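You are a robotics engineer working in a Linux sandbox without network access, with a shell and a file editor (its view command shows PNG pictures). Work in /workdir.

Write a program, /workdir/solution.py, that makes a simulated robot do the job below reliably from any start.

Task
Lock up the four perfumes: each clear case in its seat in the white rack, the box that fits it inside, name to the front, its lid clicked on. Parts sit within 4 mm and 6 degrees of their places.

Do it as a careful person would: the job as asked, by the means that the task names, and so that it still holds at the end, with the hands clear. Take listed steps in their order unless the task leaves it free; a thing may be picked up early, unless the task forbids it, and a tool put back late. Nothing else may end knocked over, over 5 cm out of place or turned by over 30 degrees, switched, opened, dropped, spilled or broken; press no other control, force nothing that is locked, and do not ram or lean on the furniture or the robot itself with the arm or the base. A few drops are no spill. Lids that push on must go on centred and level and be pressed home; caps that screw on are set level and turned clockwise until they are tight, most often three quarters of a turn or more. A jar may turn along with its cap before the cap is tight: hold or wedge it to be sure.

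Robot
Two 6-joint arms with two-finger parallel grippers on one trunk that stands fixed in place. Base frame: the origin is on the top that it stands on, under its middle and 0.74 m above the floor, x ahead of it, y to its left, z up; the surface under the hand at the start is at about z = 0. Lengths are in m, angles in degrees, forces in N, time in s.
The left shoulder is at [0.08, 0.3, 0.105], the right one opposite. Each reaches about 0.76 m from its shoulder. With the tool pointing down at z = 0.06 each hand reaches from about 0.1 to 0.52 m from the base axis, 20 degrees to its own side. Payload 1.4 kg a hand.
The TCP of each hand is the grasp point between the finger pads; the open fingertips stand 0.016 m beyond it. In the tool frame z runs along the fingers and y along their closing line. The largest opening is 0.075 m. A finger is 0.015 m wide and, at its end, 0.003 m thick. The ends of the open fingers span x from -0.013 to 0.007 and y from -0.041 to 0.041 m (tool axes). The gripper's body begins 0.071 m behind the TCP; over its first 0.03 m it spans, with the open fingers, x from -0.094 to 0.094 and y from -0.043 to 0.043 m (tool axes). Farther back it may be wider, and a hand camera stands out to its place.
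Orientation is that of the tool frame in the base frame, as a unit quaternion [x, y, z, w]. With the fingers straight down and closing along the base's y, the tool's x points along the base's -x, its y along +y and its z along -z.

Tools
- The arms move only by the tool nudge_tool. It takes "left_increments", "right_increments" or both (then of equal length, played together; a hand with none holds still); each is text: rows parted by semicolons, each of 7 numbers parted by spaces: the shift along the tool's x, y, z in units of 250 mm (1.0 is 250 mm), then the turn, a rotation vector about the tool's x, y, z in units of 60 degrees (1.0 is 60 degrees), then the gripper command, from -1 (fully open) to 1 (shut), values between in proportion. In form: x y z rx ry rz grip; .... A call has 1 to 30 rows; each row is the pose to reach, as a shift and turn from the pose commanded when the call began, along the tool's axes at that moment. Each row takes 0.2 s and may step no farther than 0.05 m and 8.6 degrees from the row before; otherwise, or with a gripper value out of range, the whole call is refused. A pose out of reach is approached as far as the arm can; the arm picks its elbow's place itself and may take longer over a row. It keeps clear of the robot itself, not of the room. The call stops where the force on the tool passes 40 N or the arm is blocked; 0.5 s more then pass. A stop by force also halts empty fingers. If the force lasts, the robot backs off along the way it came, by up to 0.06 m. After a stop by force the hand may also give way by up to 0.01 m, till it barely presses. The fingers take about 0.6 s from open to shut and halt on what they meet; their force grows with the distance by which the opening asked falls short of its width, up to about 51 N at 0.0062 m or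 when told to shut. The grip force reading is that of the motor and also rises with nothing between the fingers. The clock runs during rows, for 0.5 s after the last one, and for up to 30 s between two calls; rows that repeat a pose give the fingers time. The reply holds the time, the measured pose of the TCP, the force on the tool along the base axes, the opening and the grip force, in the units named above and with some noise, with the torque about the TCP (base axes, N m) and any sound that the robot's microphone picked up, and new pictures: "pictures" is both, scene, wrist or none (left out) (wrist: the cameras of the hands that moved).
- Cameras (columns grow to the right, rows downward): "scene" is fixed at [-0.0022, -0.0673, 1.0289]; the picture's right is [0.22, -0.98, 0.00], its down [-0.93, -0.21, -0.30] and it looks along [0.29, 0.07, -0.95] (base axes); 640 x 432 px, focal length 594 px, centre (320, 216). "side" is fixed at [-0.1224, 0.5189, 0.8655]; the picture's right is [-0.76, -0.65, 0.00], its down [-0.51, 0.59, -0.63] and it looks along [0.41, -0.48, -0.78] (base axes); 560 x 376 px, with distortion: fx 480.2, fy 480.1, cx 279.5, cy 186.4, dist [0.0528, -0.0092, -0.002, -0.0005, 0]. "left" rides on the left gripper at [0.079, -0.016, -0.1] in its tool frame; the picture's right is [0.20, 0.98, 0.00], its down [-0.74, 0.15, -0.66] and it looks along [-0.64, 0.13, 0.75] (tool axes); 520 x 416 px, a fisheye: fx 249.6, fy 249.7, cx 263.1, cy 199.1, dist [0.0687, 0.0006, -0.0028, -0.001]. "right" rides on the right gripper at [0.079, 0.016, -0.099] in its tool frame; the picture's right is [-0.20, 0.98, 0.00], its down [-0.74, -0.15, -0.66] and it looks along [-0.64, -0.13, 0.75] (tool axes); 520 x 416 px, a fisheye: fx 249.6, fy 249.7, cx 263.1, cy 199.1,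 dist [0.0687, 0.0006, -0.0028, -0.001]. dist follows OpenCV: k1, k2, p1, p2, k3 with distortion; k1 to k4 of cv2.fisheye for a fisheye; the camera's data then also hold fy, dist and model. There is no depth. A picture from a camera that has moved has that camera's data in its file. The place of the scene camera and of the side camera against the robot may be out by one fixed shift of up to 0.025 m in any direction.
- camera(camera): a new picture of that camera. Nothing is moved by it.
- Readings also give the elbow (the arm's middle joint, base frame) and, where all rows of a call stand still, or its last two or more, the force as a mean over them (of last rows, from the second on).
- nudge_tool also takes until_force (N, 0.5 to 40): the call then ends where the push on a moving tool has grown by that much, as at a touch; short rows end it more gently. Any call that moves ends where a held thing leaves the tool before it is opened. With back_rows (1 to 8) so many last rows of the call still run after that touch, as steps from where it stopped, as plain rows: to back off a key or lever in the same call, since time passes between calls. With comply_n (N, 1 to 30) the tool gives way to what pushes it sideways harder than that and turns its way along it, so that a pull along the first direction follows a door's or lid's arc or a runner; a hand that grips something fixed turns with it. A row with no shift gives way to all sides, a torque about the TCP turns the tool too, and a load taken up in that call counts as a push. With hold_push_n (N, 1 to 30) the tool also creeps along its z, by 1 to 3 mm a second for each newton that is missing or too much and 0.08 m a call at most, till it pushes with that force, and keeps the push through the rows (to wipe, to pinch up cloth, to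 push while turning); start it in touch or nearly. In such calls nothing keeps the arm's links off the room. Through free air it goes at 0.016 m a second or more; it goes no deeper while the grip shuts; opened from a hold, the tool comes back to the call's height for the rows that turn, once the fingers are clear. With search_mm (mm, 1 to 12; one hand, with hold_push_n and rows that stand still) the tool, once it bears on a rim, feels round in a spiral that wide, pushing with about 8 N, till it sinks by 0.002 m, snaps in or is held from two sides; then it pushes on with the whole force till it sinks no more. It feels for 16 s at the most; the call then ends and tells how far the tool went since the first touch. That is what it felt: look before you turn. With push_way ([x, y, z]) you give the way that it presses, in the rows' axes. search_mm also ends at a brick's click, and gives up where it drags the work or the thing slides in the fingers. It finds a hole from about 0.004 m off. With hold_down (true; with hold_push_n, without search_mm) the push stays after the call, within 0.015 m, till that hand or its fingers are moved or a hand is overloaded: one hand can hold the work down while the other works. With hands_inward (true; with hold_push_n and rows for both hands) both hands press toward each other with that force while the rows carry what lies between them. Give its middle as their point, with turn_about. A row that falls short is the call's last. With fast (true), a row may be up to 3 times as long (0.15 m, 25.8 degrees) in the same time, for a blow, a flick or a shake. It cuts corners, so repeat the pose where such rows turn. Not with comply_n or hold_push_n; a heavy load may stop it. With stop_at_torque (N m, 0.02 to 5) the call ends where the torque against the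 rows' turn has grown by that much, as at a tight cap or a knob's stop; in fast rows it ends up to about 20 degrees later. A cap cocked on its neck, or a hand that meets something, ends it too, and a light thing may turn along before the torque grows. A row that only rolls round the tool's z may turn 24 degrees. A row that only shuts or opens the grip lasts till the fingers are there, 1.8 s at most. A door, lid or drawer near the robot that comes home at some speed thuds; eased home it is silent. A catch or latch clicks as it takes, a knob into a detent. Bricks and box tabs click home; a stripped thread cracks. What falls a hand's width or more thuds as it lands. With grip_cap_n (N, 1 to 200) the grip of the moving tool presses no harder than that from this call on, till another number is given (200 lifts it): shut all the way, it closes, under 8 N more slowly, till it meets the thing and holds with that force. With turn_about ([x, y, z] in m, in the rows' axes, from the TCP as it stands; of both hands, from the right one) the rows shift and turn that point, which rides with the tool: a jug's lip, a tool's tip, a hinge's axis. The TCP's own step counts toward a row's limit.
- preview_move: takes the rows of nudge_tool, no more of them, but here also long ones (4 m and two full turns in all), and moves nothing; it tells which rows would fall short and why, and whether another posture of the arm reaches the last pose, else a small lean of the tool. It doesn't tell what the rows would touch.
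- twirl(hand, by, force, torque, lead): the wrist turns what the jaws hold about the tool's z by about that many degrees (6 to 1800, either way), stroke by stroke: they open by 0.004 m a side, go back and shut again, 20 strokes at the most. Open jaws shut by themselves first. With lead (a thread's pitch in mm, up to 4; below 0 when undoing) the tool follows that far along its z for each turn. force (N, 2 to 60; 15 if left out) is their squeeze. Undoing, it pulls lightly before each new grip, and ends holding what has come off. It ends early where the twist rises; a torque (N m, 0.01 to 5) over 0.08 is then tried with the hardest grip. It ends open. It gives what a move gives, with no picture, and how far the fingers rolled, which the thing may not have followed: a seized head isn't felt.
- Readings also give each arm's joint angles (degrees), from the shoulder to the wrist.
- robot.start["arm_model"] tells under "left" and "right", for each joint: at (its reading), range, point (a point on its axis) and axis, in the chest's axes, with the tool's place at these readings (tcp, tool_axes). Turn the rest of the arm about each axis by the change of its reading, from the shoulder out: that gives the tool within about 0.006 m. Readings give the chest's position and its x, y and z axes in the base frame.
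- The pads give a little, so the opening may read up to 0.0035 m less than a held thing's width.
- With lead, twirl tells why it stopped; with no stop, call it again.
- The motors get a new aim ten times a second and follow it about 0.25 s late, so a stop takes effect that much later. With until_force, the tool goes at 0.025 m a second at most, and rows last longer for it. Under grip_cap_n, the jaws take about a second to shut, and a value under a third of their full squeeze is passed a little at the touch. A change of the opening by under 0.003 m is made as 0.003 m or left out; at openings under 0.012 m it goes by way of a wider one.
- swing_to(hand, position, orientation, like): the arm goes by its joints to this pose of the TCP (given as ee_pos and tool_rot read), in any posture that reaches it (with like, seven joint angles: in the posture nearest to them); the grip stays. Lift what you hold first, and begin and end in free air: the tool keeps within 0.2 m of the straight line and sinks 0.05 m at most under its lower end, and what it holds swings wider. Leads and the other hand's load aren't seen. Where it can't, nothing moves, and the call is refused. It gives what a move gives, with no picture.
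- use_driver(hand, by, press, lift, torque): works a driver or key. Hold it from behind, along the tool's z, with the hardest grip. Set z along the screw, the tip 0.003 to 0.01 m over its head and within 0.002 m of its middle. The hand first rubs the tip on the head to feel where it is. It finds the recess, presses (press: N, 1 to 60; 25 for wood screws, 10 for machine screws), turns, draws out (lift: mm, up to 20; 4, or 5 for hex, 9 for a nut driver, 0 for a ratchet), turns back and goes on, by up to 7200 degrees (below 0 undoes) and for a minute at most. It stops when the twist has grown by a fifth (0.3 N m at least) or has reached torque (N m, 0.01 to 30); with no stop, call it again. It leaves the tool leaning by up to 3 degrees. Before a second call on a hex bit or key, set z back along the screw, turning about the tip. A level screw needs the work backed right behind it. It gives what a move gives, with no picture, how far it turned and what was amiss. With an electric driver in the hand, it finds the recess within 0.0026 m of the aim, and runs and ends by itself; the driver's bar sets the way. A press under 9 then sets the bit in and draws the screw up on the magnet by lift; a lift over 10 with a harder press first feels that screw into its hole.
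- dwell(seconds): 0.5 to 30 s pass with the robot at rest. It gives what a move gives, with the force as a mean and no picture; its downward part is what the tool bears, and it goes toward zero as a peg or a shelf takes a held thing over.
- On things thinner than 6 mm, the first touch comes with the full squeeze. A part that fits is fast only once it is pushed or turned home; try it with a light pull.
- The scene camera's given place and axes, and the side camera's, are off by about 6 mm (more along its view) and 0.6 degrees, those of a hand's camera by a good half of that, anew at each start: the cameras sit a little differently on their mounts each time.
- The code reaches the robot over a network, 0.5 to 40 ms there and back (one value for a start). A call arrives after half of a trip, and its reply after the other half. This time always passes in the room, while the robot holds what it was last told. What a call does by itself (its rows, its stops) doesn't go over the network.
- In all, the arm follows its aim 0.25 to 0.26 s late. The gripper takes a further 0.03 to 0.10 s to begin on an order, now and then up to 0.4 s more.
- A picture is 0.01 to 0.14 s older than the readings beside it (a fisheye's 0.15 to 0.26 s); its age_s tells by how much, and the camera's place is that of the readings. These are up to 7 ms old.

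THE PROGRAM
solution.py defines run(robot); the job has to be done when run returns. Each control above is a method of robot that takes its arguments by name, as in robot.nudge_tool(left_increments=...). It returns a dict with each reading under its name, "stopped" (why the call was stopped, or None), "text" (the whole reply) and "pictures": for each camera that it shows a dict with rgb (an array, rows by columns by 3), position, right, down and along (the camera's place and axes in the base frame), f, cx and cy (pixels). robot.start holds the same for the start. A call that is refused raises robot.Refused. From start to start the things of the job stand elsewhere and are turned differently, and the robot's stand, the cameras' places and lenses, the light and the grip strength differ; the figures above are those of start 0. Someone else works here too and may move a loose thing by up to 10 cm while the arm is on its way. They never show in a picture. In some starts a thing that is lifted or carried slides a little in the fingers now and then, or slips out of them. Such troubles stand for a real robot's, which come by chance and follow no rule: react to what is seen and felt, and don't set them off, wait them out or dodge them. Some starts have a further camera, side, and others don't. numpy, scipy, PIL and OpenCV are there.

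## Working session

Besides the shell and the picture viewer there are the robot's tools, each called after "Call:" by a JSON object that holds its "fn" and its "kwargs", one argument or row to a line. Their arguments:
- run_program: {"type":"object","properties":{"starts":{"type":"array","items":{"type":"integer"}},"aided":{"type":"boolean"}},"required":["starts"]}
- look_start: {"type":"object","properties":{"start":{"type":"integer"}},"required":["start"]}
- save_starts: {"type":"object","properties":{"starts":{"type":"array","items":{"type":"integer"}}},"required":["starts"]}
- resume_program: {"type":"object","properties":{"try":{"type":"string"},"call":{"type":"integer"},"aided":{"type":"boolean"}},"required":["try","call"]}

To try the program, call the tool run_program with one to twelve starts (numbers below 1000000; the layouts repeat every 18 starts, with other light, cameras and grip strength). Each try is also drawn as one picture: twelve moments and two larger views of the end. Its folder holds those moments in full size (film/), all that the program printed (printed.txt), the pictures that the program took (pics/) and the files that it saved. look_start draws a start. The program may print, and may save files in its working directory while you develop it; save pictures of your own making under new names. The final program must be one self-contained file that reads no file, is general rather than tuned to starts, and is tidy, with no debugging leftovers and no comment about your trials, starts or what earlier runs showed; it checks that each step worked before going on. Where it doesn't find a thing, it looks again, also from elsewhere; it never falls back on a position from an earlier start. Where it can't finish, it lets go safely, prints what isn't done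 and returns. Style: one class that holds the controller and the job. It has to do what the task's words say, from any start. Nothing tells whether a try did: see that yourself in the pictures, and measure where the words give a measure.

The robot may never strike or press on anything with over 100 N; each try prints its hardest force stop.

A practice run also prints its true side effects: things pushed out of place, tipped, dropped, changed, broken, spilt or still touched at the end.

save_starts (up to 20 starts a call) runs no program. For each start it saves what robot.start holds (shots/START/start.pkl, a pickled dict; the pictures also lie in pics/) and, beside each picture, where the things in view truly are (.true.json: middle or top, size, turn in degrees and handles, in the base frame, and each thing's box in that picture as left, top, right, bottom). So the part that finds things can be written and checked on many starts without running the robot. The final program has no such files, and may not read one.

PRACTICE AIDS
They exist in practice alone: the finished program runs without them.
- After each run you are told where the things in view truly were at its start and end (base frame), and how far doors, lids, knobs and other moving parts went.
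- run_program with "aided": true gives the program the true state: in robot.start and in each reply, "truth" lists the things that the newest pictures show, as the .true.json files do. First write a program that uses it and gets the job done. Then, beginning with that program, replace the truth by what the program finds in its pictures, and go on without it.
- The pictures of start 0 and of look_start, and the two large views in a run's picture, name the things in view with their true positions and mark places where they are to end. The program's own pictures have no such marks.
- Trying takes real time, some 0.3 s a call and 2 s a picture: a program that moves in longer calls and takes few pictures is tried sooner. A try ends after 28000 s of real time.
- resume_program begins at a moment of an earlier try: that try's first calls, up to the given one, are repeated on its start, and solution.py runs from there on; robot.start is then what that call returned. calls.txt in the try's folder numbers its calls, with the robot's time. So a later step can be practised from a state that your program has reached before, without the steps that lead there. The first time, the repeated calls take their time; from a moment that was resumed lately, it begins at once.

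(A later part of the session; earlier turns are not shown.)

Call:
{"fn": "run_program", "kwargs": {
  "starts": [570,571,572,573,574,575,576,577,578,579,580,581],
  "aided": false
}}

```text
start 570: the program ran to its end; ended at 1079 s after 487 calls; force stops 0; side effects: none; picture: runs/045_start570/film.png
truly, at the start (base frame, m): perfume rack middle [0.326, -0.051, 0.011], turned -84.0 degrees; tall security case middle [0.246, 0.331, 0.054], turned -110.0 degrees; perfume box middle [0.388, -0.27, 0.059], turned -101.0 degrees; slim security case middle [0.383, 0.195, 0.046], turned 150.0 degrees; perfume box middle [0.162, -0.39, 0.051], turned -76.0 degrees; broad security case middle [0.425, 0.344, 0.038], turned -106.0 degrees; perfume box middle [0.312, -0.316, 0.043], turned -84.0 degrees; squat security case middle [0.197, 0.217, 0.03], turned -76.0 degrees; perfume box middle [0.381, -0.383, 0.035], turned 109.0 degrees; tall case lid middle [0.19, -0.107, 0.015], turned -59.0 degrees; slim case lid middle [0.206, -0.012, 0.015], turned -103.0 degrees; broad case lid middle [0.193, -0.266, 0.015], turned -166.0 degrees; squat case lid middle [0.193, 0.105, 0.015], turned -85.0 degrees; buff tester bottle middle [0.38, 0.44, 0.037], turned -99.0 degrees; bottle pump middle [0.28, 0.453, 0.052], turned -90.0 degrees; swab pot middle [0.445, 0.48, 0.039], turned 90.0 degrees
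truly, at the end (base frame, m): perfume rack middle [0.326, -0.051, 0.011], turned -84.0 degrees; tall security case middle [0.311, 0.091, 0.062], turned 95.0 degrees; perfume box middle [0.31, 0.09, 0.071], turned -85.0 degrees; slim security case middle [0.32, 0.014, 0.054], turned 95.0 degrees; perfume box middle [0.319, 0.015, 0.063], turned -84.0 degrees; broad security case middle [0.328, -0.074, 0.046], turned 96.0 degrees; perfume box middle [0.327, -0.075, 0.055], turned -85.0 degrees; squat security case middle [0.337, -0.176, 0.038], turned -85.0 degrees; perfume box middle [0.338, -0.176, 0.047], turned -85.0 degrees; tall case lid middle [0.311, 0.091, 0.124], turned -85.0 degrees; slim case lid middle [0.32, 0.014, 0.108], turned -86.0 degrees; broad case lid middle [0.328, -0.074, 0.092], turned -85.0 degrees; squat case lid middle [0.337, -0.176, 0.076], turned -85.0 degrees; bottle pump middle [0.28, 0.453, 0.052], turned -90.0 degrees; bottle pump middle [0.28, 0.517, 0.052], turned -90.0 degrees; pump holder middle [0.28, 0.485, 0.028], turned -90.0 degrees
slim lid: it does not go in
broad lid: it is not where it should be

start 571: the program ran to its end; ended at 914 s after 396 calls; force stops 0; side effects: none; picture: runs/045_start571/film.png
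truly, at the start (base frame, m): perfume rack middle [0.378, -0.048, 0.011], turned -92.0 degrees; tall security case middle [0.346, 0.288, 0.054], turned -102.0 degrees; perfume box middle [0.44, -0.286, 0.059], turned -121.0 degrees; slim security case middle [0.478, 0.215, 0.046], turned -129.0 degrees; perfume box middle [0.228, -0.359, 0.051], turned -107.0 degrees; broad security case middle [0.458, 0.333, 0.038], turned -73.0 degrees; perfume box middle [0.366, -0.319, 0.043], turned -80.0 degrees; squat security case middle [0.359, 0.191, 0.03], turned -95.0 degrees; perfume box middle [0.536, -0.34, 0.035], turned -97.0 degrees; tall case lid middle [0.285, -0.075, 0.015], turned -84.0 degrees; slim case lid middle [0.274, 0.058, 0.015], turned -95.0 degrees; broad case lid middle [0.265, -0.209, 0.015], turned -98.0 degrees; squat case lid middle [0.194, 0.066, 0.015], turned 90.0 degrees; buff tester bottle middle [0.43, 0.44, 0.037], turned -99.0 degrees; bottle pump middle [0.33, 0.453, 0.052], turned -90.0 degrees; pump holder middle [0.33, 0.485, 0.028], turned -90.0 degrees
truly, at the end (base frame, m): perfume rack middle [0.378, -0.048, 0.011], turned -92.0 degrees; tall security case middle [0.384, 0.095, 0.062], turned -93.0 degrees; perfume box middle [0.383, 0.095, 0.071], turned -93.0 degrees; slim security case middle [0.381, 0.017, 0.054], turned 88.0 degrees; perfume box middle [0.38, 0.017, 0.063], turned -92.0 degrees; broad security case middle [0.376, -0.072, 0.046], turned 88.0 degrees; perfume box middle [0.376, -0.073, 0.055], turned -92.0 degrees; squat security case middle [0.373, -0.173, 0.038], turned 87.0 degrees; perfume box middle [0.371, -0.173, 0.047], turned -93.0 degrees; tall case lid middle [0.384, 0.095, 0.124], turned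 -93.0 degrees; slim case lid middle [0.381, 0.017, 0.108], turned -91.0 degrees; broad case lid middle [0.376, -0.072, 0.092], turned -92.0 degrees; squat case lid middle [0.373, -0.173, 0.076], turned 87.0 degrees; bottle pump middle [0.33, 0.453, 0.052], turned -90.0 degrees; bottle pump middle [0.33, 0.517, 0.052], turned -90.0 degrees; pump holder middle [0.33, 0.485, 0.028], turned -90.0 degrees
tall case: it sticks
tall case: it has slid in the fingers

start 572: the program ran to its end; ended at 842 s after 351 calls; force stops 0; side effects: none; picture: runs/045_start572/film.png
truly, at the start (base frame, m): perfume rack middle [0.379, -0.002, 0.011], turned -81.0 degrees; tall security case middle [0.212, 0.29, 0.054], turned -49.0 degrees; perfume box middle [0.379, -0.243, 0.059], turned -100.0 degrees; slim security case middle [0.387, 0.253, 0.046], turned -117.0 degrees; perfume box middle [0.255, -0.328, 0.051], turned 131.0 degrees; broad security case middle [0.358, 0.354, 0.038], turned -30.0 degrees; perfume box middle [0.261, -0.239, 0.043], turned -88.0 degrees; squat security case middle [0.307, 0.247, 0.03], turned -102.0 degrees; perfume box middle [0.463, -0.307, 0.035], turned -126.0 degrees; tall case lid middle [0.213, -0.093, 0.015], turned -95.0 degrees; slim case lid middle [0.262, 0.026, 0.015], turned -71.0 degrees; broad case lid middle [0.127, -0.07, 0.015], turned -71.0 degrees; squat case lid middle [0.185, 0.179, 0.015], turned -65.0 degrees; buff tester bottle middle [0.38, 0.49, 0.037], turned -99.0 degrees; bottle pump middle [0.28, 0.503, 0.052], turned -90.0 degrees; swab pot middle [0.445, 0.53, 0.039], turned 90.0 degrees
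truly, at the end (base frame, m): perfume rack middle [0.379, -0.002, 0.011], turned -81.0 degrees; tall security case middle [0.357, 0.139, 0.062], turned -83.0 degrees; perfume box middle [0.356, 0.14, 0.071], turned -83.0 degrees; slim security case middle [0.368, 0.064, 0.054], turned 99.0 degrees; perfume box middle [0.367, 0.065, 0.063], turned -81.0 degrees; broad security case middle [0.383, -0.025, 0.046], turned -81.0 degrees; perfume box middle [0.383, -0.025, 0.055], turned -82.0 degrees; squat security case middle [0.397, -0.125, 0.038], turned 99.0 degrees; perfume box middle [0.397, -0.124, 0.047], turned -82.0 degrees; tall case lid middle [0.357, 0.139, 0.124], turned -83.0 degrees; slim case lid middle [0.368, 0.064, 0.108], turned -82.0 degrees; broad case lid middle [0.383, -0.025, 0.092], turned -82.0 degrees; squat case lid middle [0.397, -0.125, 0.076], turned -82.0 degrees; bottle pump middle [0.28, 0.503, 0.052], turned -90.0 degrees; bottle pump middle [0.28, 0.567, 0.052], turned -90.0 degrees; pump holder middle [0.28, 0.535, 0.028], turned -90.0 degrees
slim box: it has slid in the fingers

start 573: the program ran to its end; ended at 941 s after 395 calls; force stops 0; side effects: none; picture: runs/045_start573/film.png
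truly, at the start (base frame, m): perfume rack middle [0.401, 0.054, 0.011], turned -100.0 degrees; tall security case middle [0.348, 0.396, 0.054], turned -82.0 degrees; perfume box middle [0.435, -0.234, 0.059], turned -113.0 degrees; slim security case middle [0.436, 0.286, 0.046], turned -150.0 degrees; perfume box middle [0.259, -0.326, 0.051], turned 137.0 degrees; broad security case middle [0.449, 0.382, 0.038], turned 117.0 degrees; perfume box middle [0.3, -0.184, 0.043], turned -91.0 degrees; squat security case middle [0.335, 0.3, 0.03], turned -95.0 degrees; perfume box middle [0.556, -0.315, 0.035], turned 15.0 degrees; tall case lid middle [0.286, 0.013, 0.015], turned 178.0 degrees; slim case lid middle [0.273, 0.108, 0.015], turned -88.0 degrees; broad case lid middle [0.202, -0.054, 0.015], turned -71.0 degrees; squat case lid middle [0.216, 0.204, 0.015], turned -103.0 degrees; buff tester bottle middle [0.43, 0.54, 0.037], turned -99.0 degrees; bottle pump middle [0.33, 0.553, 0.052], turned -90.0 degrees; swab pot middle [0.495, 0.58, 0.039], turned 90.0 degrees
truly, at the end (base frame, m): perfume rack middle [0.401, 0.054, 0.011], turned -100.0 degrees; tall security case middle [0.424, 0.194, 0.062], turned -100.0 degrees; perfume box middle [0.423, 0.193, 0.071], turned -101.0 degrees; slim security case middle [0.412, 0.119, 0.054], turned 80.0 degrees; perfume box middle [0.41, 0.12, 0.063], turned -100.0 degrees; broad security case middle [0.397, 0.031, 0.046], turned 79.0 degrees; perfume box middle [0.398, 0.03, 0.055], turned -100.0 degrees; squat security case middle [0.379, -0.069, 0.038], turned 80.0 degrees; perfume box middle [0.379, -0.069, 0.047], turned -100.0 degrees; tall case lid middle [0.424, 0.194, 0.124], turned -102.0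 degrees; slim case lid middle [0.412, 0.119, 0.108], turned -101.0 degrees; broad case lid middle [0.397, 0.031, 0.092], turned -101.0 degrees; squat case lid middle [0.379, -0.069, 0.076], turned -100.0 degrees; bottle pump middle [0.33, 0.553, 0.052], turned -90.0 degrees; pump holder middle [0.33, 0.585, 0.028], turned -90.0 degrees; bottle pump middle [0.33, 0.617, 0.052], turned -90.0 degrees
tall lid: it is not where it should be

start 574: the program ran to its end; ended at 1006 s after 442 calls; force stops 0; side effects: none; picture: runs/045_start574/film.png
truly, at the start (base frame, m): perfume rack middle [0.411, -0.091, 0.011], turned -90.0 degrees; tall security case middle [0.344, 0.251, 0.054], turned -115.0 degrees; perfume box middle [0.475, -0.335, 0.059], turned 83.0 degrees; slim security case middle [0.449, 0.15, 0.046], turned -110.0 degrees; perfume box middle [0.209, -0.421, 0.051], turned -114.0 degrees; broad security case middle [0.418, 0.262, 0.038], turned -94.0 degrees; perfume box middle [0.334, -0.329, 0.043], turned -67.0 degrees; squat security case middle [0.352, 0.149, 0.03], turned -92.0 degrees; perfume box middle [0.554, -0.357, 0.035], turned -114.0 degrees; tall case lid middle [0.256, -0.145, 0.015], turned -148.0 degrees; slim case lid middle [0.295, -0.038, 0.015], turned -90.0 degrees; broad case lid middle [0.264, -0.286, 0.015], turned -92.0 degrees; squat case lid middle [0.185, -0.042, 0.015], turned -78.0 degrees; buff tester bottle middle [0.43, 0.39, 0.037], turned -99.0 degrees; bottle pump middle [0.33, 0.403, 0.052], turned -90.0 degrees; pump holder middle [0.33, 0.435, 0.028], turned -90.0 degrees
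truly, at the end (base frame, m): perfume rack middle [0.411, -0.091, 0.011], turned -90.0 degrees; tall security case middle [0.41, 0.051, 0.062], turned -90.0 degrees; perfume box middle [0.409, 0.051, 0.071], turned -90.0 degrees; slim security case middle [0.41, -0.027, 0.054], turned -90.0 degrees; perfume box middle [0.409, -0.028, 0.063], turned -88.0 degrees; broad security case middle [0.41, -0.115, 0.046], turned -90.0 degrees; perfume box middle [0.41, -0.116, 0.055], turned -90.0 degrees; squat security case middle [0.411, -0.217, 0.038], turned -90.0 degrees; perfume box middle [0.409, -0.216, 0.047], turned -90.0 degrees; tall case lid middle [0.41, 0.051, 0.124], turned -91.0 degrees; slim case lid middle [0.41, -0.027, 0.108], turned -90.0 degrees; broad case lid middle [0.41, -0.115, 0.092], turned -90.0 degrees; squat case lid middle [0.411, -0.217, 0.076], turned -89.0 degrees; bottle pump middle [0.33, 0.403, 0.052], turned -90.0 degrees; bottle pump middle [0.33, 0.467, 0.052], turned -90.0 degrees; pump holder middle [0.33, 0.435, 0.028], turned -90.0 degrees
squat case: it has slid in the fingers
broad case: it slipped out of the fingers
slim box: it has slid in the fingers

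start 575: the program ran to its end; ended at 901 s after 388 calls; force stops 0; side effects: none; picture: runs/045_start575/film.png
truly, at the start (base frame, m): perfume rack middle [0.419, -0.048, 0.011], turned -94.0 degrees; tall security case middle [0.262, 0.27, 0.054], turned -77.0 degrees; perfume box middle [0.415, -0.286, 0.059], turned 157.0 degrees; slim security case middle [0.454, 0.189, 0.046], turned 129.0 degrees; perfume box middle [0.252, -0.287, 0.051], turned 160.0 degrees; broad security case middle [0.573, 0.275, 0.038], turned -73.0 degrees; perfume box middle [0.322, -0.278, 0.043], turned -81.0 degrees; squat security case middle [0.333, 0.208, 0.03], turned -89.0 degrees; perfume box middle [0.443, -0.383, 0.035], turned -72.0 degrees; tall case lid middle [0.282, -0.15, 0.015], turned -166.0 degrees; slim case lid middle [0.263, -0.038, 0.015], turned -72.0 degrees; broad case lid middle [0.183, -0.16, 0.015], turned -94.0 degrees; squat case lid middle [0.211, 0.109, 0.015], turned -63.0 degrees; buff tester bottle middle [0.43, 0.44, 0.037], turned -99.0 degrees; bottle pump middle [0.33, 0.453, 0.052], turned -90.0 degrees; pump holder middle [0.33, 0.485, 0.028], turned -90.0 degrees
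truly, at the end (base frame, m): perfume rack middle [0.419, -0.048, 0.011], turned -94.0 degrees; tall security case middle [0.429, 0.095, 0.062], turned -95.0 degrees; perfume box middle [0.428, 0.096, 0.071], turned -95.0 degrees; slim security case middle [0.423, 0.017, 0.054], turned 86.0 degrees; perfume box middle [0.421, 0.016, 0.063], turned -94.0 degrees; broad security case middle [0.417, -0.07, 0.046], turned -94.0 degrees; perfume box middle [0.416, -0.071, 0.055], turned -95.0 degrees; squat security case middle [0.409, -0.172, 0.038], turned -94.0 degrees; perfume box middle [0.408, -0.173, 0.047], turned -94.0 degrees; tall case lid middle [0.429, 0.095, 0.124], turned -96.0 degrees; slim case lid middle [0.423, 0.017, 0.108], turned -94.0 degrees; broad case lid middle [0.417, -0.07, 0.092], turned -95.0 degrees; squat case lid middle [0.409, -0.172, 0.076], turned -93.0 degrees; bottle pump middle [0.33, 0.453, 0.052], turned -90.0 degrees; bottle pump middle [0.33, 0.517, 0.052], turned -90.0 degrees; pump holder middle [0.33, 0.485, 0.028], turned -90.0 degrees

start 576: the program ran to its end; ended at 813 s after 352 calls; force stops 0; side effects: none; picture: runs/045_start576/film.png
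truly, at the start (base frame, m): perfume rack middle [0.378, 0.047, 0.011], turned -101.0 degrees; tall security case middle [0.288, 0.419, 0.054], turned 110.0 degrees; perfume box middle [0.446, -0.171, 0.059], turned -89.0 degrees; slim security case middle [0.433, 0.321, 0.046], turned -64.0 degrees; perfume box middle [0.235, -0.284, 0.051], turned -92.0 degrees; broad security case middle [0.387, 0.428, 0.038], turned 127.0 degrees; perfume box middle [0.299, -0.204, 0.043], turned -117.0 degrees; squat security case middle [0.301, 0.297, 0.03], turned -81.0 degrees; perfume box middle [0.485, -0.266, 0.035], turned -111.0 degrees; tall case lid middle [0.257, -0.033, 0.015], turned -81.0 degrees; slim case lid middle [0.206, 0.164, 0.015], turned -86.0 degrees; broad case lid middle [0.125, -0.11, 0.015], turned -76.0 degrees; squat case lid middle [0.103, 0.087, 0.015], turned -78.0 degrees; buff tester bottle middle [0.38, 0.54, 0.037], turned -99.0 degrees; perfume rack leaflet middle [0.579, 0.06, 0.133], turned -90.0 degrees; bottle pump middle [0.28, 0.553, 0.052], turned -90.0 degrees
truly, at the end (base frame, m): perfume rack middle [0.378, 0.047, 0.011], turned -101.0 degrees; tall security case middle [0.404, 0.187, 0.062], turned 80.0 degrees; perfume box middle [0.403, 0.186, 0.071], turned -100.0 degrees; slim security case middle [0.39, 0.112, 0.054], turned -101.0 degrees; perfume box middle [0.388, 0.112, 0.063], turned -101.0 degrees; broad security case middle [0.375, 0.024, 0.046], turned 79.0 degrees; perfume box middle [0.373, 0.023, 0.055], turned -101.0 degrees; squat security case middle [0.355, -0.075, 0.038], turned 79.0 degrees; perfume box middle [0.355, -0.075, 0.047], turned -101.0 degrees; tall case lid middle [0.404, 0.187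, 0.124], turned -99.0 degrees; slim case lid middle [0.39, 0.112, 0.108], turned -101.0 degrees; broad case lid middle [0.375, 0.024, 0.092], turned -101.0 degrees; squat case lid middle [0.355, -0.075, 0.076], turned -100.0 degrees; bottle pump middle [0.28, 0.553, 0.052], turned -90.0 degrees; buff tester bottle middle [0.38, 0.54, 0.037], turned -99.0 degrees; pump holder middle [0.28, 0.585, 0.028], turned -90.0 degrees

start 577: the program ran to its end; ended at 871 s after 369 calls; force stops 0; side effects: none; picture: runs/045_start577/film.png
truly, at the start (base frame, m): perfume rack middle [0.422, -0.052, 0.011], turned -89.0 degrees; tall security case middle [0.24, 0.304, 0.054], turned -62.0 degrees; perfume box middle [0.414, -0.301, 0.059], turned -107.0 degrees; slim security case middle [0.424, 0.177, 0.046], turned 25.0 degrees; perfume box middle [0.373, -0.405, 0.051], turned -174.0 degrees; broad security case middle [0.339, 0.285, 0.038], turned -172.0 degrees; perfume box middle [0.349, -0.294, 0.043], turned -109.0 degrees; squat security case middle [0.344, 0.203, 0.03], turned -90.0 degrees; perfume box middle [0.489, -0.411, 0.035], turned -125.0 degrees; tall case lid middle [0.29, -0.114, 0.015], turned -116.0 degrees; slim case lid middle [0.256, 0.009, 0.015], turned -130.0 degrees; broad case lid middle [0.166, -0.142, 0.015], turned 43.0 degrees; squat case lid middle [0.145, 0.069, 0.015], turned 66.0 degrees; buff tester bottle middle [0.43, 0.44, 0.037], turned -99.0 degrees; bottle pump middle [0.33, 0.453, 0.052], turned -90.0 degrees; pump holder middle [0.33, 0.485, 0.028], turned -90.0 degrees
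truly, at the end (base frame, m): perfume rack middle [0.422, -0.052, 0.011], turned -89.0 degrees; tall security case middle [0.417, 0.091, 0.062], turned -89.0 degrees; perfume box middle [0.416, 0.09, 0.071], turned -89.0 degrees; slim security case middle [0.42, 0.014, 0.054], turned -88.0 degrees; perfume box middle [0.421, 0.013, 0.063], turned -88.0 degrees; broad security case middle [0.422, -0.075, 0.046], turned 91.0 degrees; perfume box middle [0.42, -0.076, 0.055], turned -89.0 degrees; squat security case middle [0.425, -0.176, 0.038], turned -88.0 degrees; perfume box middle [0.424, -0.176, 0.047], turned -89.0 degrees; tall case lid middle [0.417, 0.091, 0.124], turned -90.0 degrees; slim case lid middle [0.42, 0.014, 0.108], turned -88.0 degrees; broad case lid middle [0.422, -0.075, 0.092], turned -88.0 degrees; squat case lid middle [0.425, -0.176, 0.076], turned 92.0 degrees; bottle pump middle [0.33, 0.453, 0.052], turned -90.0 degrees; bottle pump middle [0.33, 0.517, 0.052], turned -90.0 degrees; pump holder middle [0.33, 0.485, 0.028], turned -90.0 degrees
squat case: it is not where it should be

start 578: the program ran to its end; ended at 826 s after 349 calls; force stops 0; side effects: none; picture: runs/045_start578/film.png
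truly, at the start (base frame, m): perfume rack middle [0.412, -0.052, 0.011], turned -89.0 degrees; tall security case middle [0.339, 0.332, 0.054], turned -86.0 degrees; perfume box middle [0.489, -0.3, 0.059], turned 157.0 degrees; slim security case middle [0.429, 0.212, 0.046], turned 107.0 degrees; perfume box middle [0.283, -0.367, 0.051], turned -62.0 degrees; broad security case middle [0.478, 0.301, 0.038], turned -98.0 degrees; perfume box middle [0.361, -0.295, 0.043], turned 75.0 degrees; squat security case middle [0.354, 0.2, 0.03], turned -95.0 degrees; perfume box middle [0.363, -0.434, 0.035], turned -124.0 degrees; tall case lid middle [0.229, -0.102, 0.015], turned -95.0 degrees; slim case lid middle [0.271, 0.066, 0.015], turned -123.0 degrees; broad case lid middle [0.303, -0.197, 0.015], turned -122.0 degrees; squat case lid middle [0.246, 0.177, 0.015], turned 62.0 degrees; buff tester bottle middle [0.43, 0.44, 0.037], turned -99.0 degrees; bottle pump middle [0.33, 0.453, 0.052], turned -90.0 degrees; pump holder middle [0.33, 0.485, 0.028], turned -90.0 degrees
truly, at the end (base frame, m): perfume rack middle [0.412, -0.052, 0.011], turned -89.0 degrees; tall security case middle [0.41, 0.091, 0.062], turned -89.0 degrees; perfume box middle [0.408, 0.09, 0.071], turned -89.0 degrees; slim security case middle [0.413, 0.014, 0.054], turned 91.0 degrees; perfume box middle [0.413, 0.015, 0.063], turned -89.0 degrees; broad security case middle [0.413, -0.077, 0.046], turned 91.0 degrees; perfume box middle [0.412, -0.077, 0.055], turned -90.0 degrees; squat security case middle [0.413, -0.178, 0.038], turned -89.0 degrees; perfume box middle [0.412, -0.178, 0.047], turned -89.0 degrees; tall case lid middle [0.41, 0.091, 0.124], turned -89.0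 degrees; slim case lid middle [0.413, 0.014, 0.108], turned -89.0 degrees; broad case lid middle [0.413, -0.077, 0.092], turned -89.0 degrees; squat case lid middle [0.413, -0.178, 0.076], turned 91.0 degrees; bottle pump middle [0.33, 0.453, 0.052], turned -90.0 degrees; bottle pump middle [0.33, 0.517, 0.052], turned -90.0 degrees; pump holder middle [0.33, 0.485, 0.028], turned -90.0 degrees

start 579: the program ran to its end; ended at 1119 s after 489 calls; force stops 0; side effects: none; picture: runs/045_start579/film.png
truly, at the start (base frame, m): perfume rack middle [0.41, 0.005, 0.011], turned -81.0 degrees; tall security case middle [0.22, 0.275, 0.054], turned -69.0 degrees; perfume box middle [0.534, -0.23, 0.059], turned -81.0 degrees; slim security case middle [0.476, 0.251, 0.046], turned -59.0 degrees; perfume box middle [0.375, -0.31, 0.051], turned -69.0 degrees; broad security case middle [0.456, 0.343, 0.038], turned -55.0 degrees; perfume box middle [0.342, -0.229, 0.043], turned -66.0 degrees; squat security case middle [0.361, 0.253, 0.03], turned -83.0 degrees; perfume box middle [0.477, -0.232, 0.035], turned -83.0 degrees; tall case lid middle [0.285, -0.107, 0.015], turned -91.0 degrees; slim case lid middle [0.281, -0.001, 0.015], turned -124.0 degrees; broad case lid middle [0.145, -0.019, 0.015], turned -56.0 degrees; squat case lid middle [0.206, 0.165, 0.015], turned -76.0 degrees; buff tester bottle middle [0.43, 0.49, 0.037], turned -99.0 degrees; bottle pump middle [0.33, 0.503, 0.052], turned -90.0 degrees; pump holder middle [0.33, 0.535, 0.028], turned -90.0 degrees
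truly, at the end (base frame, m): perfume rack middle [0.41, 0.005, 0.011], turned -81.0 degrees; tall security case middle [0.387, 0.147, 0.062], turned -81.0 degrees; perfume box middle [0.385, 0.147, 0.071], turned -81.0 degrees; slim security case middle [0.4, 0.07, 0.054], turned -80.0 degrees; perfume box middle [0.4, 0.071, 0.063], turned -80.0 degrees; broad security case middle [0.413, -0.017, 0.046], turned -81.0 degrees; perfume box middle [0.412, -0.016, 0.055], turned -81.0 degrees; squat security case middle [0.429, -0.117, 0.038], turned -81.0 degrees; perfume box middle [0.428, -0.117, 0.047], turned -81.0 degrees; tall case lid middle [0.387, 0.147, 0.124], turned -81.0 degrees; slim case lid middle [0.4, 0.07, 0.108], turned -80.0 degrees; broad case lid middle [0.413, -0.017, 0.092], turned -81.0 degrees; squat case lid middle [0.429, -0.117, 0.076], turned -81.0 degrees; bottle pump middle [0.33, 0.503, 0.052], turned -90.0 degrees; bottle pump middle [0.33, 0.567, 0.052], turned -90.0 degrees; pump holder middle [0.33, 0.535, 0.028], turned -90.0 degrees
squat case: it has slid in the fingers
tall case: it sticks
tall case: it has slid in the fingers
slim box: it slipped out of the fingers
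slim box: it slipped out of the fingers
slim box: no place to look from
squat box: it is not where it should be

start 580: the program ran to its end; ended at 875 s after 382 calls; force stops 0; side effects: none; picture: runs/045_start580/film.png
truly, at the start (base frame, m): perfume rack middle [0.393, -0.001, 0.011], turned -92.0 degrees; tall security case middle [0.268, 0.252, 0.054], turned 96.0 degrees; perfume box middle [0.485, -0.225, 0.059], turned -79.0 degrees; slim security case middle [0.441, 0.237, 0.046], turned -93.0 degrees; perfume box middle [0.273, -0.347, 0.051], turned 4.0 degrees; broad security case middle [0.427, 0.368, 0.038], turned -88.0 degrees; perfume box middle [0.315, -0.263, 0.043], turned -68.0 degrees; squat security case middle [0.363, 0.255, 0.03], turned -106.0 degrees; perfume box middle [0.525, -0.346, 0.035], turned -66.0 degrees; tall case lid middle [0.279, -0.033, 0.015], turned -87.0 degrees; slim case lid middle [0.286, 0.056, 0.015], turned -100.0 degrees; broad case lid middle [0.175, -0.006, 0.015], turned -60.0 degrees; squat case lid middle [0.25, 0.159, 0.015], turned -73.0 degrees; buff tester bottle middle [0.43, 0.49, 0.037], turned -99.0 degrees; bottle pump middle [0.33, 0.503, 0.052], turned -90.0 degrees; pump holder middle [0.33, 0.535, 0.028], turned -90.0 degrees
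truly, at the end (base frame, m): perfume rack middle [0.393, -0.001, 0.011], turned -92.0 degrees; tall security case middle [0.395, 0.142, 0.062], turned 88.0 degrees; perfume box middle [0.394, 0.142, 0.071], turned -92.0 degrees; slim security case middle [0.393, 0.065, 0.054], turned -92.0 degrees; perfume box middle [0.392, 0.066, 0.063], turned -92.0 degrees; broad security case middle [0.391, -0.023, 0.046], turned 88.0 degrees; perfume box middle [0.39, -0.022, 0.055], turned -92.0 degrees; squat security case middle [0.388, -0.125, 0.038], turned 88.0 degrees; perfume box middle [0.388, -0.126, 0.047], turned -92.0 degrees; tall case lid middle [0.395, 0.142, 0.124], turned -92.0 degrees; slim case lid middle [0.393, 0.065, 0.108], turned -91.0 degrees; broad case lid middle [0.391, -0.023, 0.092], turned -92.0 degrees; squat case lid middle [0.388, -0.125, 0.076], turned -92.0 degrees; bottle pump middle [0.33, 0.503, 0.052], turned -90.0 degrees; bottle pump middle [0.33, 0.567, 0.052], turned -90.0 degrees; pump holder middle [0.33, 0.535, 0.028], turned -90.0 degrees

start 581: the program ran to its end; ended at 968 s after 413 calls; force stops 0; side effects: none; picture: runs/045_start581/film.png
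truly, at the start (base frame, m): perfume rack middle [0.375, 0.032, 0.011], turned -87.0 degrees; tall security case middle [0.265, 0.336, 0.054], turned -90.0 degrees; perfume box middle [0.424, -0.184, 0.059], turned -93.0 degrees; slim security case middle [0.5, 0.324, 0.046], turned -101.0 degrees; perfume box middle [0.245, -0.203, 0.051], turned -94.0 degrees; broad security case middle [0.308, 0.438, 0.038], turned -99.0 degrees; perfume box middle [0.337, -0.225, 0.043], turned -44.0 degrees; squat security case middle [0.363, 0.278, 0.03], turned -98.0 degrees; perfume box middle [0.577, -0.221, 0.035], turned 21.0 degrees; tall case lid middle [0.268, 0.008, 0.015], turned -89.0 degrees; slim case lid middle [0.228, 0.081, 0.015], turned 12.0 degrees; broad case lid middle [0.23, -0.078, 0.015], turned -115.0 degrees; squat case lid middle [0.201, 0.206, 0.015], turned -89.0 degrees; buff tester bottle middle [0.43, 0.54, 0.037], turned -99.0 degrees; bottle pump middle [0.33, 0.553, 0.052], turned -90.0 degrees; perfume rack leaflet middle [0.61, 0.061, 0.133], turned -93.0 degrees
truly, at the end (base frame, m): perfume rack middle [0.375, 0.032, 0.011], turned -87.0 degrees; tall security case middle [0.367, 0.175, 0.062], turned -88.0 degrees; perfume box middle [0.366, 0.174, 0.071], turned -88.0 degrees; slim security case middle [0.371, 0.097, 0.054], turned -88.0 degrees; perfume box middle [0.37, 0.097, 0.063], turned -88.0 degrees; broad security case middle [0.375, 0.008, 0.046], turned 93.0 degrees; perfume box middle [0.375, 0.009, 0.055], turned -88.0 degrees; squat security case middle [0.379, -0.092, 0.038], turned -87.0 degrees; perfume box middle [0.378, -0.093, 0.047], turned -87.0 degrees; tall case lid middle [0.367, 0.175, 0.124], turned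 -88.0 degrees; slim case lid middle [0.371, 0.097, 0.108], turned -89.0 degrees; broad case lid middle [0.375, 0.008, 0.092], turned -87.0 degrees; squat case lid middle [0.379, -0.092, 0.076], turned -86.0 degrees; bottle pump middle [0.33, 0.553, 0.052], turned -90.0 degrees; pump holder middle [0.33, 0.585, 0.028], turned -90.0 degrees; bottle pump middle [0.33, 0.617, 0.052], turned -90.0 degrees
broad box: it has slid in the fingers
squat lid: it has slid in the fingers
```

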